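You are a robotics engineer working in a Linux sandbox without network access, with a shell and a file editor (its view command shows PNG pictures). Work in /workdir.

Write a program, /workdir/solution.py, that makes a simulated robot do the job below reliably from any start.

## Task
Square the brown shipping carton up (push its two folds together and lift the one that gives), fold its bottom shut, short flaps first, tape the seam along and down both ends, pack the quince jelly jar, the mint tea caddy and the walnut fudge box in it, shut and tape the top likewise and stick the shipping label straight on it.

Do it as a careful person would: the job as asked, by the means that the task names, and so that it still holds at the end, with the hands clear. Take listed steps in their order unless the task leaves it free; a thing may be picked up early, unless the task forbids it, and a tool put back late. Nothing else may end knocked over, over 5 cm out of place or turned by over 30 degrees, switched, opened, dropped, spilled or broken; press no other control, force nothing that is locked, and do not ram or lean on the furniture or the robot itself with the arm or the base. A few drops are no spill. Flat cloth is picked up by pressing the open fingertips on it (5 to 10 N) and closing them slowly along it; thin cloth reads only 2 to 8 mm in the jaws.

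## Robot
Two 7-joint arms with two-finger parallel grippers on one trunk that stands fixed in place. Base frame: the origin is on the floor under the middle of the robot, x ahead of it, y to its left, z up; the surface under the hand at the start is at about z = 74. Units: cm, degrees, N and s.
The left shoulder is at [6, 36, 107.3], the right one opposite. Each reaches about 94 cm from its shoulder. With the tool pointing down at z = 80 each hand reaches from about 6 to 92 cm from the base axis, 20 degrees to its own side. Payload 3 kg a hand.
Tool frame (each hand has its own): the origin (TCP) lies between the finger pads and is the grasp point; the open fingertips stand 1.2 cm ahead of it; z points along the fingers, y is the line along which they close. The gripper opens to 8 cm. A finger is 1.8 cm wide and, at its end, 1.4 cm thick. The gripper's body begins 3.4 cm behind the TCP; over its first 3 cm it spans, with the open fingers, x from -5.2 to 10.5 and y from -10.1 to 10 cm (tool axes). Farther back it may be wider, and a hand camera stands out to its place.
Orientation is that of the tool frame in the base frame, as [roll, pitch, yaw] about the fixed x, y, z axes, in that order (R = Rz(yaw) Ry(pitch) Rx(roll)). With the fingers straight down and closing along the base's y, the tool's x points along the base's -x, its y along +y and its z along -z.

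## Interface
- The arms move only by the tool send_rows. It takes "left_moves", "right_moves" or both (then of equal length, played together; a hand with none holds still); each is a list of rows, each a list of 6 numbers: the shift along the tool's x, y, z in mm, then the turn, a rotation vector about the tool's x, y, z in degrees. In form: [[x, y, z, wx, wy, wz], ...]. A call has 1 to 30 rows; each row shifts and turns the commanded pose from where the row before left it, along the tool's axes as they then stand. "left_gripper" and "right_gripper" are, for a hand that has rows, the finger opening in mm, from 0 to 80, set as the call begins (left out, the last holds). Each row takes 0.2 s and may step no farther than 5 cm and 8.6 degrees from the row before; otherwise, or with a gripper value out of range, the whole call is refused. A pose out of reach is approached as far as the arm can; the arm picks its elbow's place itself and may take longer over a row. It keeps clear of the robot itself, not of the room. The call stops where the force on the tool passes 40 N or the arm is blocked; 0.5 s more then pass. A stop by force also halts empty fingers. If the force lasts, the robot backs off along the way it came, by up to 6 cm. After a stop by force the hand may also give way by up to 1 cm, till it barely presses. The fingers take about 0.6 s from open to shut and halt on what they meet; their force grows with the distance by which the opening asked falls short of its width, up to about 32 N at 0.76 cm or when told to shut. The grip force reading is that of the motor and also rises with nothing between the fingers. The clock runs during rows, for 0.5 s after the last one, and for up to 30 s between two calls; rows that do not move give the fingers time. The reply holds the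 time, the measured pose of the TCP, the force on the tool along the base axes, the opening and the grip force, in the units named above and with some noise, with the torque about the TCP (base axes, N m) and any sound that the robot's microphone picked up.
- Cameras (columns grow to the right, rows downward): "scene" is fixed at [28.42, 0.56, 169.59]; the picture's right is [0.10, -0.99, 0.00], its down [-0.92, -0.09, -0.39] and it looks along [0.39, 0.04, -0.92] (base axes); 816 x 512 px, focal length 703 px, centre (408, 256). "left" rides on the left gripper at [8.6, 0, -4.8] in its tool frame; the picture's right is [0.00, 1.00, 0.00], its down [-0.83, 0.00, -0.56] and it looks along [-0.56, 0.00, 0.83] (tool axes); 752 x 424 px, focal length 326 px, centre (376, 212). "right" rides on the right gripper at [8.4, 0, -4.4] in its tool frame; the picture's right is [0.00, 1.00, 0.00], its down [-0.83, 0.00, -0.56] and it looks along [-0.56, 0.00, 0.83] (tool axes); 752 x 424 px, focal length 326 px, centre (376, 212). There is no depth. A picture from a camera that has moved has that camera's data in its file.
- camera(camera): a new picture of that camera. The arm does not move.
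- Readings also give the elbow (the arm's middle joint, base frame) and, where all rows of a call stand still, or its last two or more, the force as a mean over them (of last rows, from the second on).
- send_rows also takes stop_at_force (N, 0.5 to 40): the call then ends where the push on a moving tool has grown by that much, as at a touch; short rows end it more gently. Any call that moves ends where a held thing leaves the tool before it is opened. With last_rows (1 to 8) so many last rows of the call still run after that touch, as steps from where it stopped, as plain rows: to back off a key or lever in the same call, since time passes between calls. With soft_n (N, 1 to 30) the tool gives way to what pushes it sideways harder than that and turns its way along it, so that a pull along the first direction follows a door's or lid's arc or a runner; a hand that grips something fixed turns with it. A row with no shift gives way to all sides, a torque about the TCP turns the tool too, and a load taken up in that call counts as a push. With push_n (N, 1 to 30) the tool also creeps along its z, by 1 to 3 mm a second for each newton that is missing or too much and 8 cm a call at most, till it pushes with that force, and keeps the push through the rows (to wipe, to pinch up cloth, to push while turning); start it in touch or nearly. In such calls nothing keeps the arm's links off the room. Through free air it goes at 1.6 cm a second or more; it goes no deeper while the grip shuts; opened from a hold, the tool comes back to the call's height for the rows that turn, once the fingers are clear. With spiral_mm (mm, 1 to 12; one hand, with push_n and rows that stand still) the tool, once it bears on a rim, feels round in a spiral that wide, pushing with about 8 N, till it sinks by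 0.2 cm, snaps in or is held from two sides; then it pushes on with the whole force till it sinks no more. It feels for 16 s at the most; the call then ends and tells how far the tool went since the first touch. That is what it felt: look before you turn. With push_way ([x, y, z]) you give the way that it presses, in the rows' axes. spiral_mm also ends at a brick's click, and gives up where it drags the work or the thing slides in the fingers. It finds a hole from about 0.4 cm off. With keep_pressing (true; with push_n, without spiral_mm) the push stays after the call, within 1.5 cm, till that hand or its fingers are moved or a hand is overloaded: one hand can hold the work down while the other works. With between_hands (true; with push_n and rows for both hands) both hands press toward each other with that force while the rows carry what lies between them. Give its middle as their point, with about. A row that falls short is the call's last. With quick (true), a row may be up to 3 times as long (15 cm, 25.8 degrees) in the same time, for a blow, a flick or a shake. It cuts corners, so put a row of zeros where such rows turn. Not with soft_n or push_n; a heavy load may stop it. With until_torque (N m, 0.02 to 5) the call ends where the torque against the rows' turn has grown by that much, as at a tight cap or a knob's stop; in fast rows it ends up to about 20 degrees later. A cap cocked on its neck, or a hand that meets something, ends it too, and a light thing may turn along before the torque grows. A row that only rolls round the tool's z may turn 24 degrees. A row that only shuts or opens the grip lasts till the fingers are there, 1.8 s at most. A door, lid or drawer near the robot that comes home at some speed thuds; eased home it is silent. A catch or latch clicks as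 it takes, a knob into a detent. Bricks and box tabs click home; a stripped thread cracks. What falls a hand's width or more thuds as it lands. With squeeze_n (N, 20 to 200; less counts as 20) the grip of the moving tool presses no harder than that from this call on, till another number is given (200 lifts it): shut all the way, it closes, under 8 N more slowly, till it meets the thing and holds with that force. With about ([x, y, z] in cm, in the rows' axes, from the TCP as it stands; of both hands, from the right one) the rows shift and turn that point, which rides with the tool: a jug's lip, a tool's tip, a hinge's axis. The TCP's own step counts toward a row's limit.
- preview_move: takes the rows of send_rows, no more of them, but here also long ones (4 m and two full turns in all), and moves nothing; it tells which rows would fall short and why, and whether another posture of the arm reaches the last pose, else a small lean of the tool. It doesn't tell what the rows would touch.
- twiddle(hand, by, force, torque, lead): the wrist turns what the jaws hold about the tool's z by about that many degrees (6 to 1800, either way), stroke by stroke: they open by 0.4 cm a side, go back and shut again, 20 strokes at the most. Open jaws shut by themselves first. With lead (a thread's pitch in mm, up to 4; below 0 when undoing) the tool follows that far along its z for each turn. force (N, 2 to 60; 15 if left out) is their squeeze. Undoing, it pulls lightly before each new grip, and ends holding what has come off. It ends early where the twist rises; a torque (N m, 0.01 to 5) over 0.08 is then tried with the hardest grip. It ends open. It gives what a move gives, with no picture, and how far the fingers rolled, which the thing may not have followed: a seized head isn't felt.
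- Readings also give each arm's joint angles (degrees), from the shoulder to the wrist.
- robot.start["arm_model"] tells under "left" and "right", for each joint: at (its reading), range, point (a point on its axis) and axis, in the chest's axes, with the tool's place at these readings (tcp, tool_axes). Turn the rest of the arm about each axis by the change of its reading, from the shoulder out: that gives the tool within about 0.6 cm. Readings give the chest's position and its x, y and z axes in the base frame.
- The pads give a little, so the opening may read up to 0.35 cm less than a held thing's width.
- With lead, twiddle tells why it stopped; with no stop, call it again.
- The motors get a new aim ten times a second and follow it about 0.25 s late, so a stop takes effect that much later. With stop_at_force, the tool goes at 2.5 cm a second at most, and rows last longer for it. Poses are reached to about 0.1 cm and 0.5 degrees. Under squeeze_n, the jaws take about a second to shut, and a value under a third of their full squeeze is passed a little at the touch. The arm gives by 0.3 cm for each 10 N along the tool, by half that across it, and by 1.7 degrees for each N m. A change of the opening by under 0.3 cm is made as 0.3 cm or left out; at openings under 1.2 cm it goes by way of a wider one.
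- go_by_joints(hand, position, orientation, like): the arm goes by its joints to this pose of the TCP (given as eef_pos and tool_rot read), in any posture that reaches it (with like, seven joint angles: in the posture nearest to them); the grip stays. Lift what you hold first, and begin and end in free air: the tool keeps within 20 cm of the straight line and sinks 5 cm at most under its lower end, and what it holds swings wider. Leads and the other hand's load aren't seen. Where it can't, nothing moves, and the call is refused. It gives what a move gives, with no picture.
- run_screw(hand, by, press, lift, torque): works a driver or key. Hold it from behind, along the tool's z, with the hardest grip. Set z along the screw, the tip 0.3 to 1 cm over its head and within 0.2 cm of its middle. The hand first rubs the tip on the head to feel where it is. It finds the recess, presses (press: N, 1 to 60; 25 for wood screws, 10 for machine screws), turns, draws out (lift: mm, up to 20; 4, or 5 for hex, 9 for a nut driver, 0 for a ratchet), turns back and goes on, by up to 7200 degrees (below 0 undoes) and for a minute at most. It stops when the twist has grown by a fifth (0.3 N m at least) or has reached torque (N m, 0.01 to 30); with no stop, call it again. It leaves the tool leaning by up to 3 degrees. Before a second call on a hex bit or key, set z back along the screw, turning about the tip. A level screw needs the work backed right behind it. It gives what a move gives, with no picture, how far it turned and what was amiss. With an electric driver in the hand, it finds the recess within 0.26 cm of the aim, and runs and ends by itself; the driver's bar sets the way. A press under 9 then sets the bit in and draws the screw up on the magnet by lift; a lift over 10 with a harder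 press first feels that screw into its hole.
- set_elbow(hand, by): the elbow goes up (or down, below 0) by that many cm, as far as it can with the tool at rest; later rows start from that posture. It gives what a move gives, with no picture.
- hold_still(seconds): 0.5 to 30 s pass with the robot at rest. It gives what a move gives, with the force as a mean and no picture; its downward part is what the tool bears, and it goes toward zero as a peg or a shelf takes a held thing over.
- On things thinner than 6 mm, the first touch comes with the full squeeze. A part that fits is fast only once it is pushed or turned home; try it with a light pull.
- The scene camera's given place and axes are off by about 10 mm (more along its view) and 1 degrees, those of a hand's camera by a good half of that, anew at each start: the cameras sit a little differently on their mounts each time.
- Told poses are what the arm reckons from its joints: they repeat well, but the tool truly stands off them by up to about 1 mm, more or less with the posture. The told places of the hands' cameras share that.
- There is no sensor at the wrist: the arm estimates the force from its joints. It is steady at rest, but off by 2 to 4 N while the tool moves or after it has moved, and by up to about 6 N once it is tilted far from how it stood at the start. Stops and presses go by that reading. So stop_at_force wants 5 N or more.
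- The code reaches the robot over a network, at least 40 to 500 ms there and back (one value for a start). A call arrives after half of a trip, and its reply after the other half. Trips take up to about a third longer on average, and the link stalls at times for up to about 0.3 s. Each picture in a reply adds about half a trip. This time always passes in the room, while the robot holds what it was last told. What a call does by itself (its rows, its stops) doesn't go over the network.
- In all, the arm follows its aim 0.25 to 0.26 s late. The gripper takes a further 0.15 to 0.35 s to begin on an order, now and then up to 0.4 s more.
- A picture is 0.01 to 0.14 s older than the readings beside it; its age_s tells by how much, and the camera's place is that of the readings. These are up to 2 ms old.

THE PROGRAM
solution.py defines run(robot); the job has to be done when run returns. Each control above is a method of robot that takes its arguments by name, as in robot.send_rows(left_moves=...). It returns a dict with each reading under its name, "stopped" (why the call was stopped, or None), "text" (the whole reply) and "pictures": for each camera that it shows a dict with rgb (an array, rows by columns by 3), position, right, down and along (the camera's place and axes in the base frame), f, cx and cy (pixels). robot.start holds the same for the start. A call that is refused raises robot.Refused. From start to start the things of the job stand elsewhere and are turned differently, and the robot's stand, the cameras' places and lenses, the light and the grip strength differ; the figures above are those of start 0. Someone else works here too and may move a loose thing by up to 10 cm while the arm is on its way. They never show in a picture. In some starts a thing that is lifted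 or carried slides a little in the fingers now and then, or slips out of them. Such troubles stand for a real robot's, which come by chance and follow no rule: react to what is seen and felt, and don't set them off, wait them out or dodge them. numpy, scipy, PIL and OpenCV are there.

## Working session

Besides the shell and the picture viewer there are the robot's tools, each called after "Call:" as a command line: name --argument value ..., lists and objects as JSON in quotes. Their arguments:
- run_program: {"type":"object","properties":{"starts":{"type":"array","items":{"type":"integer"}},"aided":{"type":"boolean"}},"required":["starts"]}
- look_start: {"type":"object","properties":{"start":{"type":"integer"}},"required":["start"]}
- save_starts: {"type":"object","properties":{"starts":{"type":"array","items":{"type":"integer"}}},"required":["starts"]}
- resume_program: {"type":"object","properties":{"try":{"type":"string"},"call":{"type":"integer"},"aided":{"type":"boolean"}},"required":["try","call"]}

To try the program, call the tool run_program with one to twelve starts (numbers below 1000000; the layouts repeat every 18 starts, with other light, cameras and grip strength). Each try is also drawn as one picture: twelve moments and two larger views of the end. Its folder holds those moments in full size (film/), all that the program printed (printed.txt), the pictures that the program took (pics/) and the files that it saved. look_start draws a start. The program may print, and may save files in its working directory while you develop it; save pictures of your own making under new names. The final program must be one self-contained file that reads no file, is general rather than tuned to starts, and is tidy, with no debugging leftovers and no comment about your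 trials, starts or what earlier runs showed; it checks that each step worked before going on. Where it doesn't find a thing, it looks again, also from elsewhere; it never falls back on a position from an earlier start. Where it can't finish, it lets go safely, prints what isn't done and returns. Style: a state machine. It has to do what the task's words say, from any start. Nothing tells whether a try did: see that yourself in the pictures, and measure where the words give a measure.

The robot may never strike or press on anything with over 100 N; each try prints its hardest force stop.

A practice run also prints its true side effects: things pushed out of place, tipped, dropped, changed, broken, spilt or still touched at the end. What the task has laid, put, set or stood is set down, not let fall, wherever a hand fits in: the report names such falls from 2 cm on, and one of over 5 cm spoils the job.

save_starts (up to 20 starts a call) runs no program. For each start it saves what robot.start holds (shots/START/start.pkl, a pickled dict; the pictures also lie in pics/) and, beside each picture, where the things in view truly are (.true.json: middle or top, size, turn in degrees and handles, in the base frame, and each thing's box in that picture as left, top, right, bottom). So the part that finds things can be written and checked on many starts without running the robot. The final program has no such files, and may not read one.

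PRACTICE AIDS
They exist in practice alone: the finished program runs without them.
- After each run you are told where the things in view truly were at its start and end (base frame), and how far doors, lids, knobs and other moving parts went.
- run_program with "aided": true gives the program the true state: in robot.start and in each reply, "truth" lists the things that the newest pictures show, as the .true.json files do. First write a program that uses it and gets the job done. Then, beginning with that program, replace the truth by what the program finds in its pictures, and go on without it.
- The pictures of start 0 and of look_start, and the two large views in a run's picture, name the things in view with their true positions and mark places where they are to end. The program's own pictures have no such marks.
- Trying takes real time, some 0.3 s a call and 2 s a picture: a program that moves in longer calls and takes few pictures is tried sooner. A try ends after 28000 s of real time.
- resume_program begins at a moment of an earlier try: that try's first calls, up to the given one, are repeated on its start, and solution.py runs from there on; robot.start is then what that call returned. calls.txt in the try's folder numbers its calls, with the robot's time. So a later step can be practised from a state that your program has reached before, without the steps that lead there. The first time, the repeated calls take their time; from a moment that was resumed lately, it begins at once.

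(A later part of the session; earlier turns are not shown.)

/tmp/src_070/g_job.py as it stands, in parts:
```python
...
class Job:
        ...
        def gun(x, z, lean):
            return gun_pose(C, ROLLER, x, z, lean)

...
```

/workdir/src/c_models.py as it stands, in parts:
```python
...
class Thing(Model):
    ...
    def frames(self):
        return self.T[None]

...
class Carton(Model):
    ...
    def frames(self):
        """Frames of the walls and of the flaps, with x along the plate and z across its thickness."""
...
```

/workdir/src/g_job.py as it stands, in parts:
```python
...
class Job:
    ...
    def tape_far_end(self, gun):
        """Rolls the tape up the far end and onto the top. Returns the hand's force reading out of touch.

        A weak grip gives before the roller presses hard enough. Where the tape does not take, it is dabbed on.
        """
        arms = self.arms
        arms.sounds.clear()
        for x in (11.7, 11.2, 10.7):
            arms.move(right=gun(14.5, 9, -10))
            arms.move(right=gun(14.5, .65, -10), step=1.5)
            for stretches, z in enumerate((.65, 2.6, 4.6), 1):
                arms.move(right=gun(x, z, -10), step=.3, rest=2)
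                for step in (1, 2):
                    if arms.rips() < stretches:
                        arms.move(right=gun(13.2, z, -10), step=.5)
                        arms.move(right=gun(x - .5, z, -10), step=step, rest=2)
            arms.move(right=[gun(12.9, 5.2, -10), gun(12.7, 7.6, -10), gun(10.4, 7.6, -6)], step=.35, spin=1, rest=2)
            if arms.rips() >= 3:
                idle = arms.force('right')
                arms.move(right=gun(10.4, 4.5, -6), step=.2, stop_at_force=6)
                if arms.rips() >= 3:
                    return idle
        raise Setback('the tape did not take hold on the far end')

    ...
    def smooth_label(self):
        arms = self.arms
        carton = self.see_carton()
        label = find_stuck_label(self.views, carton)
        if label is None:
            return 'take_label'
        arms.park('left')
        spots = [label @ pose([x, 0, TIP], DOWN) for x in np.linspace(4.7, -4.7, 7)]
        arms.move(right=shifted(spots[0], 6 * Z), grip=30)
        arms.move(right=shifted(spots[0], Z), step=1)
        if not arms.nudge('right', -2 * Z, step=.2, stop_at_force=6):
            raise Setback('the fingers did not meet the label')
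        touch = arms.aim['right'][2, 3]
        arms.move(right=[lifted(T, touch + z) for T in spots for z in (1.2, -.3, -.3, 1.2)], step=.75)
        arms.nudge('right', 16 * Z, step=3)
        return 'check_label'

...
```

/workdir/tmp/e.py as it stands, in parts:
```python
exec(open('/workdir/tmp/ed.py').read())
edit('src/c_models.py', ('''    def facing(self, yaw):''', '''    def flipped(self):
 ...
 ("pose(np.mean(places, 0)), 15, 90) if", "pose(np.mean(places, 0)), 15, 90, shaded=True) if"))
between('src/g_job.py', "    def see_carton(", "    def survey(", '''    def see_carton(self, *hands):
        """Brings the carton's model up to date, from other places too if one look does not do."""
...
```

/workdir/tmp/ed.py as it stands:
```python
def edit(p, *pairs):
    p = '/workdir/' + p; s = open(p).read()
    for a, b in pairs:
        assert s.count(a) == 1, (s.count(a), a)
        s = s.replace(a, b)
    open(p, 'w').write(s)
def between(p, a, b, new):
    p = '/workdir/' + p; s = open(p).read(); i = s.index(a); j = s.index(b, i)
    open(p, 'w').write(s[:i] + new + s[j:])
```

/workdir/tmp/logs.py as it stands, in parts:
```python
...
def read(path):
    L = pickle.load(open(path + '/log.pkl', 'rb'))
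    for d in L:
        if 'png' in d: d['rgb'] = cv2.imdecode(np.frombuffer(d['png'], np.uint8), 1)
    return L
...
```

```bash
cd /workdir && cat src/a_geometry.py src/b_views.py
```

```text
"""Squares, shuts, tapes, packs and labels a shipping carton with two arms. Units: cm, degrees, N."""
import collections
import contextlib
import copy
import functools
import itertools
import math
import re

import cv2
import numpy as np
from scipy.optimize import least_squares
from scipy.spatial.transform import Rotation

# ---------------------------------------------------------------- geometry

X, Y, Z = np.eye(3)
TABLE = 74.0
HANDS = {'left': 1, 'right': -1}


def unit(v):
    v = np.asarray(v, float)
    return v / np.linalg.norm(v)


def sin(degrees):
    return math.sin(math.radians(degrees))


def cos(degrees):
    return math.cos(math.radians(degrees))


def wrap(angle, period=360):
    return (angle + period / 2) % period - period / 2


def turn(axis, degrees):
    x, y, z = axis
    K = np.array([[0, -z, y], [z, 0, -x], [-y, x, 0]])
    return np.eye(3) + sin(degrees) * K + (1 - cos(degrees)) * K @ K


def axes(z, x):
    """Rotation with the given z axis and its x axis as near as can be to x."""
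    z = unit(z)
    x = unit(np.asarray(x, float) - z * np.dot(x, z))
    return np.column_stack([x, np.cross(z, x), z])


def pose(position, R=np.eye(3)):
    T = np.eye(4)
    T[:3, :3], T[:3, 3] = R, position
    return T


def level(position, yaw):
    return pose(position, turn(Z, yaw))


def yaw_of(T):
    return math.degrees(math.atan2(T[1, 0], T[0, 0]))


def apply(T, points):
    return np.asarray(points, float) @ T[:3, :3].T + T[:3, 3]


def local(T, points):
    return (np.asarray(points, float) - T[:3, 3]) @ T[:3, :3]


def in_base(frames, parts, vectors, points=True):
    """Points or directions in the base frame, each given in the frame of its part."""
    return np.einsum('nij,nj->ni', frames[parts, :3, :3], vectors) + points * frames[parts, :3, 3]


def shifted(T, by):
    return pose(T[:3, 3] + np.asarray(by, float), T[:3, :3])


def lifted(T, height):
    return pose([T[0, 3], T[1, 3], height], T[:3, :3])


def placed(R, tool_point, place):
    """Pose with rotation R that puts a point of the tool at a place."""
    return pose(np.asarray(place, float) - R @ np.asarray(tool_point, float), R)


def blend(A, B, share):
    spin = Rotation.from_matrix(A[:3, :3].T @ B[:3, :3]).as_rotvec()
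    return pose(A[:3, 3] + share * (B[:3, 3] - A[:3, 3]), A[:3, :3] @ Rotation.from_rotvec(share * spin).as_matrix())


def apart(A, B):
    """Distance and angle between two poses."""
    angle = Rotation.from_matrix(A[:3, :3].T @ B[:3, :3]).magnitude()
    return float(np.linalg.norm(A[:3, 3] - B[:3, 3])), math.degrees(angle)


def both(make):
    """What make gives for each side (1 is left), by hand."""
    return {hand: make(side) for hand, side in HANDS.items()}


def other_hand(hand):
    return 'right' if hand == 'left' else 'left'


DOWN = axes(-Z, -X)


# ---------------------------------------------------------------- pictures

DIRECTIONS = 12
STILL = np.zeros((1, 3))

# Colours, as the logarithms of red over green, blue over green and green, each with its spread.
COLOURS = {
    'mat': ((-.1, -.26, 4.3), (.14, .14, 1.5)), 'card': ((.33, -.46, 4.3), (.2, .25, 2)),
    'gift board': ((.31, -.48, 4.7), (.17, .2, 1)), 'mailing board': ((.28, -.43, 5), (.2, .2, 1)),
    'jar': ((.28, -.8, 4.6), (.2, .25, 1.2)), 'caddy': ((-.48, -.61, 4.4), (.25, .3, 1)),
    'fudge': ((.12, -.19, 5.2), (.17, .17, .8)), 'label': ((.04, -.05, 5.45), (.15, .15, .7)),
    'gun': ((1.05, -.17, 4.3), (.45, .25, 1)),
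}


class View:
    """A hand camera's picture with the camera's pose."""

    def __init__(self, hand, picture, mount=np.eye(4)):
        self.hand, self.rgb = hand, np.ascontiguousarray(picture['rgb'])
        self.f, self.centre = picture['f'], np.array([picture['cx'], picture['cy']], float) - .5
        self.told = pose(picture['position'], axes(picture['along'], picture['right']))
        self.T = self.told @ mount
        self.size = np.array(self.rgb.shape[1::-1])
        self.maps = {}

    def project(self, points):
        p = local(self.T, points)
        return self.centre + self.f * p[..., :2] / np.maximum(p[..., 2:], 1e-3)

    def rays(self, pixels):
        p = (np.asarray(pixels, float) - self.centre) / self.f
        return np.concatenate([p, np.ones_like(p[..., :1])], -1)

    def free(self, pixels, margin=3):
        """Which pixels lie inside the picture and clear of the camera's own open fingers."""
        u, v = np.moveaxis(self.rays(pixels)[..., :2], -1, 0)
        inside = ((pixels >= margin) & (pixels <= self.size - 1 - margin)).all(-1)
        return inside & ~((v > .2) & (abs(u) > .3) & (abs(u) < .62 + 1.3 * (v - .2)))

    def usable(self):
        return np.array([self.free(np.column_stack(np.broadcast_arrays(np.arange(self.size[0]), row))) for row in range(self.size[1])])

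    def tones(self):
        return cv2.GaussianBlur(np.log(self.rgb + np.float32(10)), (0, 0), .9)

    def gaps(self):
        """For each direction, the distance in tenths of a pixel from each pixel to the nearest edge that runs that way."""
        dx, dy = (cv2.Sobel(self.tones, -1, *order, scale=125) for order in ((1, 0), (0, 1)))
        edges = (cv2.Canny(np.int16(dx), np.int16(dy), 35, 80, L2gradient=True) > 0) & self.usable
        a, b = (cv2.GaussianBlur(term.sum(2), (0, 0), 1.5) for term in (-2 * dx * dy, dy * dy - dx * dx))
        direction = np.arctan2(a, b) * DIRECTIONS / (2 * np.pi)
        clear = (np.uint8(~edges | (abs(wrap(direction - k, DIRECTIONS)) > 1)) for k in range(DIRECTIONS))
        return np.array([cv2.convertScaleAbs(cv2.distanceTransform(mask, cv2.DIST_L2, 3).clip(0, 25), alpha=10) for mask in clear])

    def support(self, tolerance, direction, row, column):
        """Near 1 on an edge that runs in this direction, and near 0 on average, however busy the picture is."""
        near = np.exp(-.5 * (np.arange(256, dtype=np.float32) / (10 * tolerance)) ** 2)
        if tolerance not in self.maps:
            self.maps[tolerance] = np.array([cv2.blur(near[gaps], (61, 61))[::8, ::8].copy() for gaps in self.gaps])
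        return (near[self.gaps[direction, row, column]] - self.maps[tolerance][direction, row >> 3, column >> 3]) * self.usable[row, column]

    def likeness(self, colour, points, shifts=STILL):
        """For each shift of the points: 1 where they have this colour, -1 where they have another, 0 where they are not seen."""
        if colour not in self.maps:
            middle, spread = np.float32(COLOURS[colour])
            off = (self.tones @ np.float32([[1, 0, 0], [-1, -1, 1], [0, 1, 0]]) - middle) / spread
            self.maps[colour] = np.int8((200 * np.exp(-.5 * (off ** 2).sum(2) ** 2) - 100) * self.usable)
        return self.maps[colour][self.trace(points, Z, shifts)[1:]] / 100

    def trace(self, points, tangents=Z, shifts=STILL):
        """For each shift of the points: the direction of their tangents in the picture, their row and their column."""
        R = self.T[:3, :3]
        x, y, z = np.float32(local(self.T, points).T)[:, None] + np.float32(shifts @ R).T[..., None]
        u, v = x / np.maximum(z, 1e-3), y / np.maximum(z, 1e-3)
        dx, dy, dz = np.float32(tangents @ R).T
        direction = np.int32(np.arctan2(dy - v * dz, dx - u * dz) * (DIRECTIONS / np.pi) + (DIRECTIONS + .5)) % DIRECTIONS
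        column, row = (np.int32(np.clip(self.f * w + float(c + .5), 0, n - 1)) for w, c, n in zip((u, v), self.centre, self.size))
        return direction, row, column

    def edge_near(self, pixels, normals, reach):
        """How far along each normal the clearest edge within reach lies, and whether there is one."""
        steps = np.arange(-reach - 1, reach + 1.1, .5)
        slope = 0
        for aside in (-1.5, 0, 1.5):
            line = (pixels + aside * normals[:, ::-1] * [1, -1])[:, None] + steps[:, None] * normals[:, None]
            tones = cv2.remap(self.tones, np.float32(line), None, cv2.INTER_LINEAR)
            slope = slope + (tones[:, 2:] - tones[:, :-2]) / 3
        slope = np.linalg.norm(slope, axis=2)
        before, at, after = slope[:, :-2], slope[:, 1:-1], slope[:, 2:]
        merit = np.sqrt(at) * ((at >= before) & (at > after) & (at > .03)) * np.exp(-(steps[2:-2] / reach) ** 2)
        best = np.arange(len(pixels)), merit.argmax(1)
        between = (after - before)[best] / np.maximum((2 * at - before - after)[best], 1e-6) / 4
        return steps[2:-2][best[1]] + between, merit[best] > 0


def calibrate(views):
    """Corrections to the told mounts of the hand cameras, from features matched between overlapping views."""
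    sift, matcher, found = cv2.SIFT_create(2500, contrastThreshold=.012), cv2.BFMatcher(), []
    for view in views:
        grey = cv2.cvtColor(view.rgb, cv2.COLOR_RGB2GRAY)
        keys, marks = sift.detectAndCompute(np.uint8(255 * np.sqrt(grey / 255)), None)
        pixels = np.array([k.pt for k in keys]) - .25
        keep = view.free(pixels) & (np.array([k.size for k in keys]) < 12)
        found.append((view.rays(pixels[keep]), np.sqrt(marks[keep] / marks[keep].sum(1, keepdims=True))))
    pairs = []
    for i, j in itertools.combinations(range(len(views)), 2):
        good = [a for a, b in matcher.knnMatch(found[i][1], found[j][1], k=2) if a.distance < .8 * b.distance]
        pairs.append((views[i], views[j], found[i][0][[m.queryIdx for m in good]], found[j][0][[m.trainIdx for m in good]]))

    def mounts(p):
        return {hand: pose(q[:3], Rotation.from_rotvec(q[3:], degrees=True).as_matrix()) for hand, q in zip(HANDS, p.reshape(2, 6))}

    def misses(p):
        M, out = mounts(p), []
        for a, b, ra, rb in pairs:
            T = np.linalg.inv(a.told @ M[a.hand]) @ b.told @ M[b.hand]
            E = np.cross(T[:3, 3], T[:3, :3].T).T
            la, lb = rb @ E.T, ra @ E
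            out.append(a.f * (ra * la).sum(1) / np.sqrt((la[:, :2] ** 2 + lb[:, :2] ** 2).sum(1) + 1e-12))
        return np.concatenate(out)

    p = np.zeros(12)
    for scale, gate in ((3, 14), (1, 6), (.4, 2)):
        use = abs(misses(p)) < gate
        p = least_squares(lambda q: np.r_[misses(q)[use], q * .6], p, loss='cauchy', f_scale=scale).x
    return mounts(p), int((abs(misses(p)) < .8).sum())
```

```bash
cd /workdir && cat src/c_models.py src/d_finding.py
```

```text
# ---------------------------------------------------------------- the things of the job

LENGTH, WIDTH, CARD, FLAP = 11., 7.5, .35, 7.6   # half inner length, half inner width, thickness, flap depth
SHORT_HINGE, LONG_HINGE, LID = 4.7, 5.1, 5.3     # heights over the middle of the walls
FLAT = 2.                                        # angle between the walls of the flat carton
BOARD = 1.2
GIFTS = {'jar': 7.1, 'caddy': 7.5, 'fudge': 4.}  # heights, in the order of packing
ROUND = 'jar', 'caddy'
BOARDS = {'gift board': tuple(GIFTS), 'mailing board': ('gun', 'label')}
LABEL = np.array([5.7, 3.8, 8.7])                # half length, half width, height on the feeder

# Room that each thing takes up, as ranges of x, y and z in its own frame, whose origin is on the table.
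BULK = {
    'mailing board': [((-16.5, 16.5), (-13.75, 13.75), (-2, BOARD))],
    'gift board': [((-14.5, 14.5), (-5, 5), (-2, BOARD))],
    'label': [((-3.3, 8.5), (-6, 6), (0, 8.7)), ((-5.7, 0), (-3.8, 3.8), (8, 8.8))],
    'gun': [((-15.3, 0), (-2.7, -.7), (0, 5.6)), ((-1.7, 9.3), (-2, 4), (0, 7)), ((1, 6.6), (-4.6, 6.5), (0, 7)),
            ((9, 15.4), (-6.3, 0), (0, 7))],
    'jar': [((-2.7, 2.7), (-2.7, 2.7), (0, 8.3))],
    'caddy': [((-2.6, 2.6), (-2.6, 2.6), (0, 8.7))],
    'fudge': [((-2.3, 2.3), (-3.75, 3.75), (0, 5.2))],
}


def lattice(*ranges):
    """Points about a centimetre apart that fill a box."""
    return np.array(list(itertools.product(*(np.linspace(a, b, 2 + int((b - a) / 1.3)) for a, b in ranges))))


def hand_points(opening):
    fingers = [lattice((-.9, .9), sorted(side * np.array([opening / 2, opening / 2 + thick])), height)
               for side in (1, -1) for thick, height in ((1.4, (0, 1.2)), (2.6, (-3.4, -1)))]
    return np.vstack(fingers + [lattice((-2.1, 2.9), (-10.1, 10.1), (-6, -3.4)), lattice((-5.2, -2.1), (-3, 3), (-7, -5.5)),
                                lattice((2.9, 10.9), (-2.6, 2.6), (-6, -4.6))])


def clearance(points, things):
    """Least distance from the points to any of the things; below zero inside one."""
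    least = math.inf
    for name, T in things.items():
        p = local(T, points)
        for box in np.array(BULK[name]):
            out = abs(p - box.mean(1)) - np.diff(box)[:, 0] / 2
            least = min(least, (np.linalg.norm(np.maximum(out, 0), axis=1) + np.minimum(out.max(1), 0)).min())
    return least


def rectangle(x, y, z, count=60):
    """Points and tangents along a level rectangle."""
    corners = np.array([(x[0], y[0], z), (x[1], y[0], z), (x[1], y[1], z), (x[0], y[1], z)])
    sides = np.roll(corners, -1, 0) - corners
    counts = np.ceil(count * abs(sides).sum(1) / abs(sides).sum())
    return np.array([[*(corner + side * (k + .5) / n), *unit(side)] for corner, side, n in zip(corners, sides, counts) for k in np.arange(n)])


def ring(x, y, z, radius):
    return np.array([[x + radius * cos(a), y + radius * sin(a), z, -sin(a), cos(a), 0] for a in range(0, 360, 10)])


# The outline of each thing's top, and the part of the top that has its colour.
TOPS = {
    'mailing board': (rectangle((-16.5, 16.5), (-13.75, 13.75), BOARD), lattice((-15, 15), (-12, 12), (BOARD, BOARD))[::26]),
    'gift board': (rectangle((-14.5, 14.5), (-5, 5), BOARD), lattice((-13.5, 13.5), (-4, 4), (BOARD, BOARD))[::10]),
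    'label': (rectangle((-5.8, 5.8), (-3.85, 3.85), 8.8), lattice((-5, 5), (-3.2, 3.2), (8.7, 8.7))[::6]),
    'gun': (np.vstack([rectangle((-15.3, -2.3), (-2.7, -.7), 5.4, 40), ring(3.8, .95, 6.6, 3.75), ring(3.8, .95, 6.6, 5.5)]),
            lattice((-14.5, -3), (-1.7, -1.7), (5.6, 5.6))[::4]),
    'jar': (ring(0, 0, 8.25, 2.6), ring(0, 0, 8.3, 1.7)[::4, :3]),
    'caddy': (ring(0, 0, 8.6, 2.58), ring(0, 0, 8.7, 1.7)[::4, :3]),
    'fudge': (rectangle((-2.3, 2.3), (-3.75, 3.75), 5.2, 40), lattice((-1.7, 1.7), (-3, 3), (5.2, 5.2))[::4]),
}


def plate_rims(halves):
    """Points along the rims of plates: the plate of each, its place and tangent there, and the two faces that meet at it."""
    rims = []
    for part, half in enumerate(halves):
        for along, a, b in itertools.product((0, 1), (1, -1), (1, -1)):
            tangent, faces = np.eye(3)[along], a * np.eye(3)[1 - along] + b * Z
            if part < 4 or faces[1] >= 0:
                rims += [(part, faces * half + at * tangent, tangent, faces)
                         for at in np.linspace(.6 - half[along], half[along] - .6, round(2 * half[along]))]
    return [np.array(column) for column in zip(*rims)]


class Model:
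    """Something that stands at a place, turned by a yaw, and is made of parts that each have a frame."""

    def changed(self, **changes):
        other = copy.deepcopy(self)
        vars(other).update(changes)
        return other

    def nudged(self, by):
        return self.changed(place=self.place + by[:2], yaw=wrap(self.yaw + by[2]))


class Thing(Model):
    """A rigid thing that stands level, known by its top."""

    def __init__(self, name, T):
        self.name, self.place, self.height, self.yaw = name, T[:2, 3], T[2, 3], yaw_of(T)
        self.slack = np.array([3, 3, 10. * (name not in ROUND)])

    @property
    def T(self):
        return level([*self.place, self.height], self.yaw)

    def frames(self):
        return self.T[None]

    def faces(self, frames):
        return apply(frames[0], TOPS[self.name][1])

    def edges(self, frames, eye, depth=1):
        outline = TOPS[self.name][0]
        return np.zeros(len(outline), int), outline[:, :3], outline[:, 3:]


class Carton(Model):
    """The carton as four walls and eight flaps.

    In its frame, x runs along the seam and z toward the end that is being worked on. That end is up when the
    carton stands and faces the robot when it lies on a short wall. Flaps are listed for that end and then the
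    other, each as +x, +y, -x, -y, in degrees folded inward. skew is the angle between the walls.
    """
    name = 'card'
    WALLS = np.array([(WIDTH, SHORT_HINGE, CARD / 2), (LENGTH, LONG_HINGE, CARD / 2)] * 2)
    HALVES = np.vstack([WALLS] + [WALLS * [1, 0, 1] + [-.3, FLAP / 2, 0]] * 2)
    RIMS = plate_rims(HALVES)

    def __init__(self, place, yaw, lying, skew=90.):
        self.place, self.yaw, self.lying, self.skew = np.array(place[:2], float), yaw, lying, skew
        self.flaps = np.zeros((2, 4))
        self.taped = [False, False]

    @property
    def foot(self):
        return LID if self.taped[1] else LONG_HINGE + FLAP

    @property
    def T(self):
        if not self.lying:
            return level([*self.place, TABLE + self.foot], self.yaw)
        R = turn(Z, self.yaw) @ turn(Y, -90) @ turn(Z, 90 - self.skew)
        return pose([*self.place, TABLE + CARD + LENGTH * sin(self.skew)], R)

    @property
    def slack(self):
        """How freely place, yaw, skew and the upper flaps may be fitted."""
        return np.array([3, 3, 10, 10 * (self.skew > 10)] + [0 if self.lying or self.taped[0] else 5] * 4)

    def nudged(self, by):
        other = super().nudged(by)
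        other.skew += by[3]
        other.flaps[0] += by[4:]
        return other

    def frames(self):
        """Frames of the walls and of the flaps, with x along the plate and z across its thickness."""
        short = np.array([cos(self.skew), sin(self.skew), 0])
        along = np.array([short, -X, -short, X])
        out = np.cross(along, Z)
        middles = np.array([LENGTH * X, WIDTH * short, -LENGTH * X, -WIDTH * short]) + CARD / 2 * out
        frames = np.tile(np.eye(4), (3, 4, 1, 1))
        frames[:, :, :3, 0], frames[0, :, :3, 1], frames[0, :, :3, 3] = along, Z, middles
        for flaps, end, angles in zip(frames[1:], (Z, -Z), np.radians(self.flaps)[..., None]):
            flaps[:, :3, 1] = end * np.cos(angles) - out * np.sin(angles)
            flaps[:, :3, 3] = middles + self.WALLS[:, 1:2] * end + FLAP / 2 * flaps[:, :3, 1]
        frames[..., :3, 2] = np.cross(frames[..., :3, 0], frames[..., :3, 1])
        return self.T @ frames.reshape(-1, 4, 4)

    def faces(self, frames):
        spots = self.HALVES[:, None] * [(a, b, 0) for a in (-.75, 0, .75) for b in (-.6, .6)]
        return (spots @ frames[:, :3, :3].swapaxes(1, 2) + frames[:, None, :3, 3]).reshape(-1, 3)

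    def edges(self, frames, eye, depth=1):
        """The points that outline a plate as seen from eye and that no other plate hides, or with more depth, backs."""
        parts, points, tangents, faces = self.RIMS
        eyes = np.einsum('ni,nij->nj', eye - frames[:, :3, 3], frames[:, :3, :3])
        outline = (faces * eyes[parts] > self.HALVES[parts]).sum(1) == 1
        parts, points, tangents = parts[outline], points[outline], tangents[outline]
        rays = (in_base(frames, parts, points) - eye) @ frames[:, :3, :3] + 1e-9
        a, b = ((side * self.HALVES - eyes)[:, None] / rays for side in (1, -1))
        hits = np.minimum(a, b).max(2) < np.minimum(np.maximum(a, b).min(2), depth)
        hinged = np.where((parts < 4) & (tangents[:, 0] > 0), parts + np.where(points[:, 1] > 0, 4, 8), parts)
        hits[[parts, hinged], np.arange(len(parts))] = False
        seen = ~hits.any(0)
        return parts[seen], points[seen], tangents[seen]

    def flipped(self):
        """The carton with its other end as the one that is being worked on."""
        return self.changed(skew=180 - self.skew, flaps=self.flaps[::-1, [2, 1, 0, 3]], taped=self.taped[::-1])

    def postures(self):
        """The ways in which the carton may have come to rest if a step went wrong."""
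        standing = self.changed(lying=False, skew=90., taped=[False, self.taped[1]])
        ways = [standing, standing.changed(lying=True, yaw=0)]
        if self.taped[1]:
            return ways + [standing.flipped()]
        return ways + [Carton(self.place, 0, True, FLAT)]

    def facing(self, yaw):
        """The standing carton, described from whichever of its two ends brings its yaw nearer to this one."""
        if abs(wrap(self.yaw - yaw)) <= 90:
            return self
        return self.changed(yaw=wrap(self.yaw + 180), flaps=np.roll(self.flaps, 2, 1))

    def grounded(self, T, gap=0):
        """Pose T of the carton, moved up or down to leave this gap to the table."""
        ends = [LID if taped else LONG_HINGE + FLAP for taped in self.taped]
        corners = list(itertools.product((-LENGTH - CARD, LENGTH + CARD), (-WIDTH - CARD, WIDTH + CARD), (ends[0], -ends[1])))
        return shifted(T, Z * (TABLE + gap - apply(T, corners)[:, 2].min()))


# ---------------------------------------------------------------- finding things

def merit(model, views, tolerance, shifts=STILL):
    """For each shift of the model: how well the pictures bear out its edges, and how well its colour."""
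    frames, edges, colour, count = model.frames(), 0, 0, 0
    for view in views:
        parts, points, tangents = model.edges(frames, view.T[:3, 3])
        spots = view.trace(in_base(frames, parts, points), in_base(frames, parts, tangents, False), shifts)
        edges, count = edges + view.support(tolerance, *spots).sum(1), count + len(parts)
        colour = colour + view.likeness(model.name, model.faces(frames), shifts).mean(1)
    return edges / count, colour / len(views), count


def search(model, views, reach, swing, step, spin, keep=1):
    """The best placings of a model, on a grid of shifts and turns about where it stands."""
    xs, ys, yaws = (np.arange(-(most // by), most // by + 1) * by for most, by in zip((*np.broadcast_to(reach, 2), swing), (step, step, spin)))
    shifts = np.array(list(itertools.product(xs, ys, [0])))
    scale = np.mean([view.f / np.linalg.norm(view.T[:3, 3] - model.T[:3, 3]) for view in views])
    tolerance = min((2, 3.5, 6), key=lambda pixels: abs(pixels - .6 * step * scale))
    scores = []
    for yaw in yaws:
        turned = model.changed(yaw=model.yaw + yaw)
        merits = (merit(turned, views, tolerance, some) for some in np.array_split(shifts, 1 + len(shifts) // 1000))
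        scores.append(np.concatenate([edges + .12 * colour for edges, colour, _ in merits]))
    scores, found = np.array(scores), []
    for _ in range(keep):
        i, j = np.unravel_index(scores.argmax(), scores.shape)
        found.append(model.changed(place=model.place + shifts[j, :2], yaw=wrap(model.yaw + yaws[i])))
        scores[np.ix_(abs(yaws - yaws[i]) <= 3 * spin, abs(shifts - shifts[j]).max(1) <= 2 * step)] = -9
    return found


def sightings(model, view, reach, depth=1):
    """The model's edge points that are in view, the normals there, and where the picture has an edge near them, if it has."""
    frames = model.frames()
    parts, points, tangents = model.edges(frames, view.T[:3, 3], depth)
    pixels, further = (view.project(in_base(frames, parts, points + k * tangents)) for k in (0, .1))
    normals = (further - pixels)[:, ::-1] * [1, -1]
    normals /= np.linalg.norm(normals, axis=1, keepdims=True) + 1e-9
    offsets, met = view.edge_near(pixels, normals, reach)
    return [column[view.free(pixels)] for column in (met, parts, points, normals, pixels + offsets[:, None] * normals)]


def fit(model, views, reaches=(5, 3, 2)):
    """Draws a model onto the edges in the pictures."""
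    for reach in reaches:
        marks = [[column[met] for column in columns] for met, *columns in (sightings(model, view, reach) for view in views)]

        def misses(by):
            frames = model.nudged(by * model.slack).frames()
            return np.concatenate([((view.project(in_base(frames, parts, points)) - goals) * normals).sum(1)
                                   for view, (parts, points, normals, goals) in zip(views, marks)] + [by])

        model = model.nudged(least_squares(misses, 0. * model.slack, loss='cauchy', f_scale=reach / 3, ftol=1e-3).x * model.slack)
    return model


def borne_out(model, views):
    """The share of the model's outline that lies on edges in the pictures."""
    frames, gaps, count = model.frames(), [], 0
    for view in views:
        parts, points, tangents = model.edges(frames, view.T[:3, 3], depth=9)
        spots = view.trace(in_base(frames, parts, points), in_base(frames, parts, tangents, False))
        gaps += list(view.gaps[spots][view.usable[spots[1:]]])
    return np.less(gaps, 22).sum() / max(len(gaps), 25)


def settle_flaps(carton, views):
    """Tries each upper flap at all angles and leaves it at the one that the pictures bear out best."""
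    for flap in (1, 3, 0, 2):
        options = []
        for change in np.arange(-168, 169, 6):
            other = carton.changed()
            other.flaps[0, flap] += change
            if -125 < other.flaps[0, flap] < (100 if flap % 2 else 150):
                options.append((worth(other, views) - 3 * min(abs(change) / 30, 1), other))
        carton = max(options, key=lambda option: option[0])[1]
    return carton


def worth(model, views):
    edges, colour, count = merit(model, views, 2)
    return (edges[0] - .25 + .12 * colour[0]) * count


def best(options, views, count=1):
    return sorted(options, key=lambda option: -worth(option, views))[:count]


def find_carton(views, guess, reach=12, swing=24):
    """The carton near where and as it is guessed to be, or None if the pictures do not bear that out."""
    flat, loose = guess.skew < 10, guess.flaps[:, ::2].max() < 30
    skews = [guess.skew] if flat else (78, 90, 102) if loose else [90]
    rough = [found for skew in skews for found in search(guess.changed(skew=skew), views, reach, swing, 1.2, 6, keep=3)]
    finer = [search(option.changed(skew=option.skew + change), views, 1.5, 6, .5, 2)[0]
             for option in rough for change in ([0] if flat else (-4, 0, 4))]
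    carton, = best([fit(option, views, (5, 3)) for option in best(finer, views, 4)], views)
    for _ in range(2):
        if len(views) > 1 and carton.slack.all():
            carton = settle_flaps(carton, views)
        carton = fit(carton, views)
    return carton if borne_out(carton, views) > .58 else None


def find_lost_carton(views, carton):
    found = [find_carton(views, posture, 18, 90) for posture in carton.postures()]
    return max(filter(None, found), key=lambda option: worth(option, views), default=None)


def find_thing(name, views, guess, reach=13, swing=45, shaded=False):
    """The pose of a thing near the guessed one and at its height, or None if the pictures show none."""
    radius = np.linalg.norm(TOPS[name][0][:, :2], axis=1).max()
    spin, turns = min(15, 75 / radius), name not in ROUND
    rough = search(Thing(name, guess), views, reach, swing * turns, min(1.3, radius / 3), spin, keep=5)
    finer = [search(option, views, 1.3, spin * turns, .3, spin / 3)[0] for option in rough]
    thing, = best([fit(option, views) for option in best(finer, views, 4)], views)
    if borne_out(thing, views) > .6 and (shaded or merit(thing, views, 2)[1][0] > -.15):
        return thing.T


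def find_edge(views):
    """The x of the mat's near edge."""
    xs = np.arange(30, 75, .25)
    rows = np.array([(x, y, TABLE) for x in xs for y in range(-20, 21, 2)])
    mat = sum(view.likeness('mat', rows) for view in views).reshape(len(xs), -1).mean(1)
    rise = np.convolve(mat, np.repeat([1, -1], 10), 'valid')
    return xs[rise.argmax() + 10] if rise.max() > 10 else None


def find_all(views):
    """The mat's edge, the flat carton and the other things by name, each None if it is not seen."""
    middle, table = level([72, 0, TABLE], 0), (26, 56)
    things = {name: find_thing(name, views, middle, table, 90) for names in BOARDS.values() for name in names}
    for board, names in BOARDS.items():
        places = [things[name][:3, 3] for name in names if things[name] is not None]
        things[board] = find_thing(board, views, pose(np.mean(places, 0)), 5.5, 90, shaded=True) if places else None
    return find_edge(views), find_carton(views, Carton(middle[:3, 3], 0, True, FLAT), (20, 30), 30), things


def find_stuck_label(views, carton):
    """The pose of the label's middle on the carton's top, or None."""
    T = find_thing('label', views, shifted(carton.T, (LID - LABEL[2]) * Z), 10)
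    return None if T is None else shifted(T, LABEL[2] * Z)


def is_taped(views, carton):
    """Whether there is tape on both sides of the seam all along it. Next to bare card it is more orange, or it shines."""
    spots = np.array([[(x, y, LID) for x in np.arange(-10, 10.1)] for y in (-.7, .7, -5, 5)])
    taped = False
    for view in views:
        spot = view.trace(apply(carton.T, spots.reshape(-1, 3)))[1:]
        _, green, blue = view.tones[spot].reshape(4, -1, 3).T.swapaxes(1, 2)
        bluer, brighter = (tone[:2] - np.median(tone[2:]) for tone in (blue - green, green))
        taped = taped | view.usable[spot].reshape(4, -1)[:2] & ((bluer < -.15) | (bluer > .1) & (brighter > .1))
    return taped.mean(1).min() > .85


def find_sag(view, tool):
    """By how many degrees the nose of the held gun has turned away from the hand, or None if its handle is not made out.

    The handle runs close by the hand's camera, and its two edges meet in the direction in which it points.
    """
    rows, middle = np.arange(10, int(.7 * view.size[1]), 6), int(view.centre[0])
    rise, shares, planes = np.gradient(view.tones[rows], axis=1), np.linspace(0, 1, len(rows)), []
    for side in (1, -1):
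        edges = np.clip(np.minimum(np.linalg.norm(rise, axis=2), 4 * side * (rise[..., 0] - rise[..., 1])), 0, .15)
        tops, bottoms = np.meshgrid(middle - side * np.arange(-80, middle), middle - side * np.arange(-50, 200))
        score = sum(line[np.int32(tops + share * (bottoms - tops) + .5)] for line, share in zip(edges, shares)) / len(rows)
        top, bottom = tops.flat[score.argmax()], bottoms.flat[score.argmax()]
        pixels = np.column_stack([top + shares * (bottom - top), rows])
        offsets, met = view.edge_near(pixels, np.tile([1., 0], (len(rows), 1)), 2)
        if score.max() < .06 or met.mean() < .7:
            return None
        slope, start = np.polyfit(rows[met], (pixels[:, 0] + offsets)[met], 1)
        planes.append(np.cross(*view.rays([(start, 0), (start + slope, 1)])))
    x, _, z = np.cross(*planes) @ view.T[:3, :3].T @ tool[:3, :3]
    return math.degrees(math.atan(-z / x))
```

```bash
cd /workdir && export OMP_NUM_THREADS=1 && cp -r src tmp/src_078 && python3 - <<'E'
exec(open('tmp/ed.py').read())
edit('src/d_finding.py',
 ("    return math.degrees(math.atan(-z / x))", "    sag = math.degrees(math.atan(-z / x))\n    return sag if abs(sag) < 15 else None"),
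 ("    frames, gaps, count = model.frames(), [], 0\n", "    frames, gaps = model.frames(), []\n"))
edit('src/g_job.py',
 ("gun(14.5, .65, -10), step=1.5", "gun(14.5, 1.05, -10), step=1.5"),
 ("enumerate((.65, 2.6, 4.6), 1)", "enumerate((1.05, 2.9, 4.7), 1)"),
 ("for z in (1.2, -.3, -.3, 1.2)], step=.75)", "for z in (.9, -.3, -.3, .9)], step=.4)"))
E
python3 build.py shadow; cat tmp/legs.py; ls runs | tail -5
```

```text
shadow 1694 lines
import sys; sys.path.insert(0,'/workdir/tmp')
from vis import *
from pics import pictures, rgb
exec(open('/workdir/dev/truth.py').read())
ims=[];labels=[]
for d in sorted(glob.glob(f'/workdir/runs/{sys.argv[1]}*')):
    L=pictures(d)
    f=[f for f in L['finds'] if f['kind']=='carton' and f['state']=='spread_flaps']
    if not f: continue
    f=f[0]; c=Carton([0,0],0,False); vars(c).update(f['out']); c=c.facing(90)
    for k,s in ((0,1),(1,-1)):
        p=L['pictures'][f['views'][k]]; v=View(p['hand'],dict(p,rgb=rgb(p)),L['mounts'][p['hand']])
        F=c.T@pose([11.35*s,0,0],np.column_stack([s*Y,-Z,-s*X]))
        ims.append(ortho(v,F,(-8,8),(-5,6.5),16,step=1)); labels.append(d[-2:]+p['hand'])
sheet(ims,6,1,labels=labels)
078_start61
078_start62
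078_start63
078_start64
079_start60
```

```bash
cd /workdir && grep -n -A16 "smooth_label" runs/078_start61/trace.txt | cut -c1-260 | head -60; ls runs/078_start61
```

```text
400:== smooth_label 0 after call 370
401- #371 1088s look:949  L 51.1,4.9,109.0 F-0,0,-1 w8.00/0 q22,-3,12,120,3,59,-28 e32 R 51.1,-25.8,109.1 F1,-2,2 w8.00/0 q14,-17,-3,135,3,60,-50 e-37 
402-   > carton ST 59.7,-10.4 y-0.0 s92 90,90,90,90/90,90,90,90 sh0.93 t1
403-   > label 59.7,-14.3,75.9 y0.1 sh0.99 col0.97
404: #374 1092s smooth_label:1468  L 52.1,34.1,113.1 F-1,-2,-0 w8.00/0 q3,-17,-1,128,-0,69,3 e36 
405: #375 1095s smooth_label:1470  R 64.4,-14.3,91.7 F2,-2,0 w2.96/0 q20,24,1,110,-0,46,21 e-29 
406: #376 1096s smooth_label:1471  R 64.4,-14.3,86.7 F1,-0,1 w2.96/0 q19,28,1,111,-1,40,21 e-28 
407: #377 1099s smooth_label:1472  R 64.4,-14.3,85.8 F-0,-2,2 w2.96/0 q20,29,1,111,-1,40,21 e-28 STOP stopped in row 7 (right hand): the force on the tool changed by as much as was asked; the commanded pose now lies on the row's line, as far along as t
408: #378 1104s smooth_label:1475  R 61.1,-14.2,85.8 F-1,-2,4 w2.96/0 q20,25,1,118,-1,37,22 e-29 STOP stopped in row 21 (right hand): the force on the tool passed its limit at 40 N (the readings are from after the stop); the commanded pose is now the m
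409:!! SETBACK smooth_label stopped in row 21 (right hand): the force on the tool passed its limit at 40 N (the readings are from after the stop); the commanded pose is now the measured one
410-== recover 0 after call 378
411- #379 1106s recover:1491  L 52.0,34.0,113.0 F-2,0,0 w8.00/0 q3,-17,-1,128,-1,69,3 e36 R 61.1,-14.2,85.8 F-0,-2,4 w2.96/0 q20,25,1,118,-1,37,22 e-29 
412- #380 1108s recover:1498  L 52.0,34.0,113.0 F-2,0,0 w8.00/0 q3,-17,-1,128,-1,69,3 e36 
413- #381 1109s recover:1501  L 52.0,34.0,114.6 F-2,-0,-2 w8.00/0 q3,-18,-1,126,-0,71,3 e36 
414- #382 1111s recover:1498  R 61.1,-14.2,85.8 F-1,-2,2 w3.54/0 q20,25,1,118,-1,37,22 e-29 
415- #383 1116s recover:1501  R 61.2,-14.3,110.0 F1,-2,-0 w3.57/0 q20,7,2,106,-0,68,22 e-32 
416- #384 1118s recover:1502  L 52.0,34.0,112.9 F-1,1,-0 w8.00/0 q3,-17,-1,129,-0,69,2 e36 R 52.0,-34.0,113.0 F-1,-2,3 w8.00/0 q10,-18,-7,129,-2,69,4 e-37 
417:== smooth_label 1 after call 384
418- #385 1121s look:949  L 51.1,5.0,109.0 F-0,0,1 w8.00/0 q21,-2,12,120,2,60,-28 e32 R 51.0,-25.7,108.9 F1,-2,-0 w8.00/0 q22,-17,-9,135,0,60,-47 e-38 
419-   > carton ST 59.7,-10.4 y-0.1 s92 90,90,90,90/90,90,90,90 sh0.92 t1
420-   > label 59.7,-14.3,75.9 y0.1 sh0.96 col0.98
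421: #388 1125s smooth_label:1468  L 51.9,34.1,113.0 F-2,-1,-1 w8.00/0 q3,-18,-1,129,-0,68,2 e36 
422: #389 1128s smooth_label:1470  R 64.4,-14.1,91.8 F1,-1,-0 w3.02/0 q26,23,-6,110,3,46,18 e-28 
423: #390 1129s smooth_label:1471  R 64.3,-14.2,86.8 F1,-1,1 w3.02/0 q27,28,-7,111,5,41,17 e-27 
424: #391 1132s smooth_label:1472  R 64.3,-14.2,85.8 F-0,-2,2 w3.02/0 q27,30,-7,111,5,40,16 e-27 STOP stopped in row 7 (right hand): the force on the tool changed by as much as was asked; the commanded pose now lies on the row's line, as far along as t
425: #392 1139s smooth_label:1475  R 59.7,-14.2,86.2 F0,-2,0 w3.02/0 q28,23,-6,121,4,36,19 e-27 
426: #393 1144s smooth_label:1475  R 55.0,-14.3,86.9 F1,-3,1 w3.02/0 q30,16,-6,130,3,33,21 e-28 
427: #394 1146s smooth_label:1476  R 55.0,-14.3,103.0 F0,-1,-1 w3.02/0 q30,0,-6,124,0,55,24 e-32 
428-== check_label 0 after call 394
429- #395 1149s look:949  L 51.1,4.9,108.9 F-1,0,0 w8.00/0 q21,-3,13,120,3,59,-28 e32 R 51.1,-25.7,109.0 F0,-2,-0 w8.00/0 q31,-18,-18,135,-3,60,-46 e-39 
430-   > carton ST 59.7,-10.4 y-0.0 s92 90,90,90,90/90,90,90,90 sh0.94 t1
431-   > label 59.7,-14.2,75.9 y0.2 sh0.98 col0.96
432- #398 1154s let_go:1515  L 52.0,34.1,113.1 F-0,-2,0 w8.00/0 q3,-18,-0,129,-0,69,2 e36 R 52.0,-34.0,113.1 F1,-2,-0 w8.00/0 q18,-18,-14,128,-4,69,6 e-38 
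calls.txt
film
film.png
log.pkl
pics
printed.txt
solution.py
trace.txt
```

Call:
run_program --starts '[65,66,67,68,69,70,71,72,73,74,75,76]'

```text
start 65: the program ran to its end; ended at 1038 s after 382 calls; force stops 0; side effects: none; picture: runs/080_start65/film.png
truly, at the start (base frame, cm): brown shipping carton middle [69.2, 1.5, 74.2], turned -90.0 degrees; quince jelly jar middle [59.3, 26.9, 78.7], turned -101.0 degrees; brown shipping carton inside top [64.7, 1.5, 81.8], turned -90.0 degrees; mint tea caddy middle [68.6, 25.1, 78.9], turned -101.0 degrees; walnut fudge box middle [77.9, 23.3, 77.2], turned -101.0 degrees; shipping label middle [77.7, -32.0, 82.7], turned -84.0 degrees; brown shipping carton back bottom flap middle [60.3, -13.5, 75.1], turned to 0.0 degrees (shut 90.0, open 0.0); brown shipping carton back wall middle [69.2, -13.5, 75.1], turned to 178.0 degrees (shut 90.0, open 0.0); gift board middle [68.6, 25.1, 74.6], turned -101.0 degrees; brown shipping carton front bottom flap middle [60.3, 1.5, 74.2], turned to 0.0 degrees (shut 90.0, open 0.0); brown shipping carton left bottom flap middle [60.7, 5.0, 74.8], turned to 0.0 degrees (shut 90.0, open 0.0); brown shipping carton back top flap middle [78.1, -13.5, 75.1], turned to 0.0 degrees (shut 90.0, open 0.0); label feeder middle [80.2, -31.7, 78.9], turned -84.0 degrees; brown shipping carton left wall middle [69.2, 5.0, 74.8], turned to 2.0 degrees (shut 90.0, open 0.0); mailing board middle [71.4, -39.8, 74.6], turned -84.0 degrees; red tape gun middle [70.4, -45.1, 78.1], turned 6.0 degrees
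truly, at the end (base frame, cm): brown shipping carton middle [63.1, -13.3, 79.2], turned 174.0 degrees; shipping label middle [63.5, -9.6, 84.5], turned -96.0 degrees; brown shipping carton front top flap middle [63.5, -9.5, 84.3], turned to 90.3 degrees (shut 90.0, open 0.0); brown shipping carton right top flap middle [56.4, -4.8, 83.9], turned to 90.0 degrees (shut 90.0, open 0.0); red tape gun middle [70.0, -45.6, 78.1], turned 5.0 degrees; gift board middle [68.6, 25.1, 74.6], turned -101.0 degrees; mailing board middle [71.6, -39.7, 74.6], turned -85.0 degrees; brown shipping carton left top flap middle [71.1, -6.5, 83.9], turned to 90.1 degrees (shut 90.0, open 0.0); label feeder middle [80.5, -31.7, 78.9], turned -85.0 degrees; brown shipping carton back top flap middle [64.0, -1.8, 84.3], turned to 90.3 degrees (shut 90.0, open 0.0); brown shipping carton right wall middle [52.6, -4.4, 79.2], turned to 88.7 degrees (shut 90.0, open 0.0)
truly, parts that move: brown shipping carton back bottom flap turns from 90 (shut) to 0 (open) degrees: 0 at the start, -1.4 to 90.4 on the way, 90 at the end; brown shipping carton back wall turns from 90 (shut) to 0 (open) degrees: 178 at the start, 45 to 178 on the way, 91.3 at the end; brown shipping carton front bottom flap turns from 90 (shut) to 0 (open) degrees: 0 at the start, -2 to 90.4 on the way, 90 at the end; brown shipping carton left bottom flap turns from 90 (shut) to 0 (open) degrees: 0 at the start, -1 to 150 on the way, 89.7 at the end; brown shipping carton back top flap turns from 90 (shut) to 0 (open) degrees: 0 at the start, -119.1 to 90.3 on the way, 90.3 at the end; brown shipping carton left wall turns from 90 (shut) to 0 (open) degrees: 2 at the start, 2 to 135 on the way, 88.7 at the end; brown shipping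 carton right bottom flap turns from 90 (shut) to 0 (open) degrees: -0 at the start, -0 to 152.4 on the way, 89.7 at the end; brown shipping carton right wall turns from 90 (shut) to 0 (open) degrees: 2 at the start, 2 to 135 on the way, 88.7 at the end
label 0.2,-3.9 0.2
The carton is packed, taped and labelled.

start 66: the program ran to its end; ended at 1185 s after 387 calls; force stops 0; side effects: none; picture: runs/080_start66/film.png
truly, at the start (base frame, cm): brown shipping carton middle [64.2, 1.5, 74.2], turned -90.0 degrees; quince jelly jar middle [54.6, 23.6, 78.7], turned -88.0 degrees; brown shipping carton inside top [59.7, 1.5, 81.8], turned -90.0 degrees; mint tea caddy middle [64.1, 23.9, 78.9], turned -88.0 degrees; walnut fudge box middle [73.6, 24.3, 77.2], turned -88.0 degrees; shipping label middle [72.0, -34.3, 82.7], turned -94.0 degrees; label feeder middle [74.6, -34.5, 78.9], turned -94.0 degrees; brown shipping carton back wall middle [64.2, -13.5, 75.1], turned to 178.0 degrees (shut 90.0, open 0.0); brown shipping carton back bottom flap middle [55.3, -13.5, 75.1], turned to 0.0 degrees (shut 90.0, open 0.0); brown shipping carton back top flap middle [73.1, -13.5, 75.1], turned to 0.0 degrees (shut 90.0, open 0.0); mailing board middle [64.5, -40.9, 74.6], turned -94.0 degrees; red tape gun middle [62.6, -46.0, 78.1], turned -4.0 degrees; gift board middle [64.1, 24.0, 74.6], turned -88.0 degrees; brown shipping carton front bottom flap middle [55.3, 1.5, 74.2], turned to 0.0 degrees (shut 90.0, open 0.0); brown shipping carton front top flap middle [73.1, 1.5, 74.2], turned to 0.0 degrees (shut 90.0, open 0.0); brown shipping carton left wall middle [64.2, 5.0, 74.8], turned to 2.0 degrees (shut 90.0, open 0.0)
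truly, at the end (base frame, cm): brown shipping carton middle [59.7, -13.5, 79.2], turned 180.0 degrees; shipping label middle [59.8, -9.7, 84.5], turned -90.0 degrees; brown shipping carton front top flap middle [59.7, -9.7, 84.3], turned to 90.3 degrees (shut 90.0, open 0.0); red tape gun middle [62.1, -46.1, 78.1], turned -4.0 degrees; brown shipping carton right top flap middle [52.2, -5.7, 83.9], turned to 89.9 degrees (shut 90.0, open 0.0); mailing board middle [64.6, -40.9, 74.6], turned -95.0 degrees; label feeder middle [74.8, -34.5, 78.9], turned -95.0 degrees; gift board middle [64.1, 24.0, 74.6], turned -88.0 degrees; brown shipping carton left top flap middle [66.9, -5.9, 83.9], turned to 90.0 degrees (shut 90.0, open 0.0); brown shipping carton back top flap middle [59.4, -2.0, 84.3], turned to 90.3 degrees (shut 90.0, open 0.0); brown shipping carton right wall middle [48.4, -5.8, 79.2], turned to 88.6 degrees (shut 90.0, open 0.0)
truly, parts that move: brown shipping carton back wall turns from 90 (shut) to 0 (open) degrees: 178 at the start, 45 to 178 on the way, 91.4 at the end; brown shipping carton back bottom flap turns from 90 (shut) to 0 (open) degrees: 0 at the start, -1.4 to 90.3 on the way, 90 at the end; brown shipping carton back top flap turns from 90 (shut) to 0 (open) degrees: 0 at the start, -119.8 to 90.3 on the way, 90.3 at the end; brown shipping carton front bottom flap turns from 90 (shut) to 0 (open) degrees: 0 at the start, -2.1 to 90.3 on the way, 90 at the end; brown shipping carton front top flap turns from 90 (shut) to 0 (open) degrees: 0 at the start, -120.4 to 90.3 on the way, 90.3 at the end; brown shipping carton left wall turns from 90 (shut) to 0 (open) degrees: 2 at the start, 2 to 135 on the way, 88.6 at the end; brown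 shipping carton right wall turns from 90 (shut) to 0 (open) degrees: 2 at the start, 2 to 135 on the way, 88.6 at the end; brown shipping carton right bottom flap turns from 90 (shut) to 0 (open) degrees: -0 at the start, -0 to 156.2 on the way, 89.7 at the end
label 0.2,-3.7 0.1
The carton is packed, taped and labelled.

start 67: the program ran to its end; ended at 1043 s after 393 calls; force stops 1, the hardest at 40 N; side effects: none; picture: runs/080_start67/film.png
truly, at the start (base frame, cm): brown shipping carton middle [69.2, 1.5, 74.2], turned -90.0 degrees; quince jelly jar middle [77.0, 20.5, 78.7], turned 76.0 degrees; brown shipping carton inside top [64.7, 1.5, 81.8], turned -90.0 degrees; mint tea caddy middle [67.8, 22.7, 78.9], turned 77.0 degrees; walnut fudge box middle [58.6, 24.9, 77.2], turned 76.0 degrees; shipping label middle [78.7, -33.5, 82.7], turned -87.0 degrees; brown shipping carton back bottom flap middle [60.3, -13.5, 75.1], turned to 0.0 degrees (shut 90.0, open 0.0); brown shipping carton back wall middle [69.2, -13.5, 75.1], turned to 178.0 degrees (shut 90.0, open 0.0); gift board middle [67.8, 22.7, 74.6], turned 76.0 degrees; brown shipping carton front bottom flap middle [60.3, 1.5, 74.2], turned to 0.0 degrees (shut 90.0, open 0.0); brown shipping carton left bottom flap middle [60.7, 5.0, 74.8], turned to 0.0 degrees (shut 90.0, open 0.0); brown shipping carton left wall middle [69.2, 5.0, 74.8], turned to 2.0 degrees (shut 90.0, open 0.0); brown shipping carton back top flap middle [78.1, -13.5, 75.1], turned to 0.0 degrees (shut 90.0, open 0.0); brown shipping carton left top flap middle [77.7, 5.0, 74.8], turned to 0.0 degrees (shut 90.0, open 0.0); label feeder middle [81.3, -33.4, 78.9], turned -87.0 degrees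; mailing board middle [72.0, -41.1, 74.6], turned -87.0 degrees
truly, at the end (base frame, cm): brown shipping carton middle [63.6, -13.2, 79.2], turned 172.0 degrees; shipping label middle [64.1, -9.4, 84.5], turned -97.0 degrees; brown shipping carton front top flap middle [64.1, -9.4, 84.3], turned to 90.3 degrees (shut 90.0, open 0.0); brown shipping carton right top flap middle [57.1, -4.5, 83.9], turned to 89.9 degrees (shut 90.0, open 0.0); red tape gun middle [70.1, -46.6, 78.1], turned 3.0 degrees; gift board middle [67.8, 22.7, 74.6], turned 77.0 degrees; mailing board middle [72.2, -41.0, 74.6], turned -87.0 degrees; brown shipping carton left top flap middle [71.7, -6.6, 83.9], turned to 90.0 degrees (shut 90.0, open 0.0)
truly, parts that move: brown shipping carton back bottom flap turns from 90 (shut) to 0 (open) degrees: 0 at the start, -1.2 to 90.5 on the way, 90 at the end; brown shipping carton back wall turns from 90 (shut) to 0 (open) degrees: 178 at the start, 45 to 178 on the way, 91.3 at the end; brown shipping carton front bottom flap turns from 90 (shut) to 0 (open) degrees: 0 at the start, -2 to 90.4 on the way, 90 at the end; brown shipping carton left bottom flap turns from 90 (shut) to 0 (open) degrees: 0 at the start, -1.3 to 152.7 on the way, 89.7 at the end; brown shipping carton left wall turns from 90 (shut) to 0 (open) degrees: 2 at the start, 2 to 135 on the way, 88.7 at the end; brown shipping carton back top flap turns from 90 (shut) to 0 (open) degrees: 0 at the start, -120.2 to 90.3 on the way, 90.3 at the end; brown shipping carton left top flap turns from 90 (shut) to 0 (open) degrees: 0 at the start, 0 to 148.8 on the way, 90 at the end; brown shipping carton right bottom flap turns from 90 (shut) to 0 (open) degrees: -0 at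 the start, -0 to 153.2 on the way, 89.8 at the end
! fold_short_flaps #67 stopped in row 30 (right hand): the force on the tool passed its limit at 40 N (the readin
label 0.1,-3.8 0.4
The carton is packed, taped and labelled.

start 68: the program ran to its end; ended at 1064 s after 407 calls; force stops 0; side effects: none; picture: runs/080_start68/film.png
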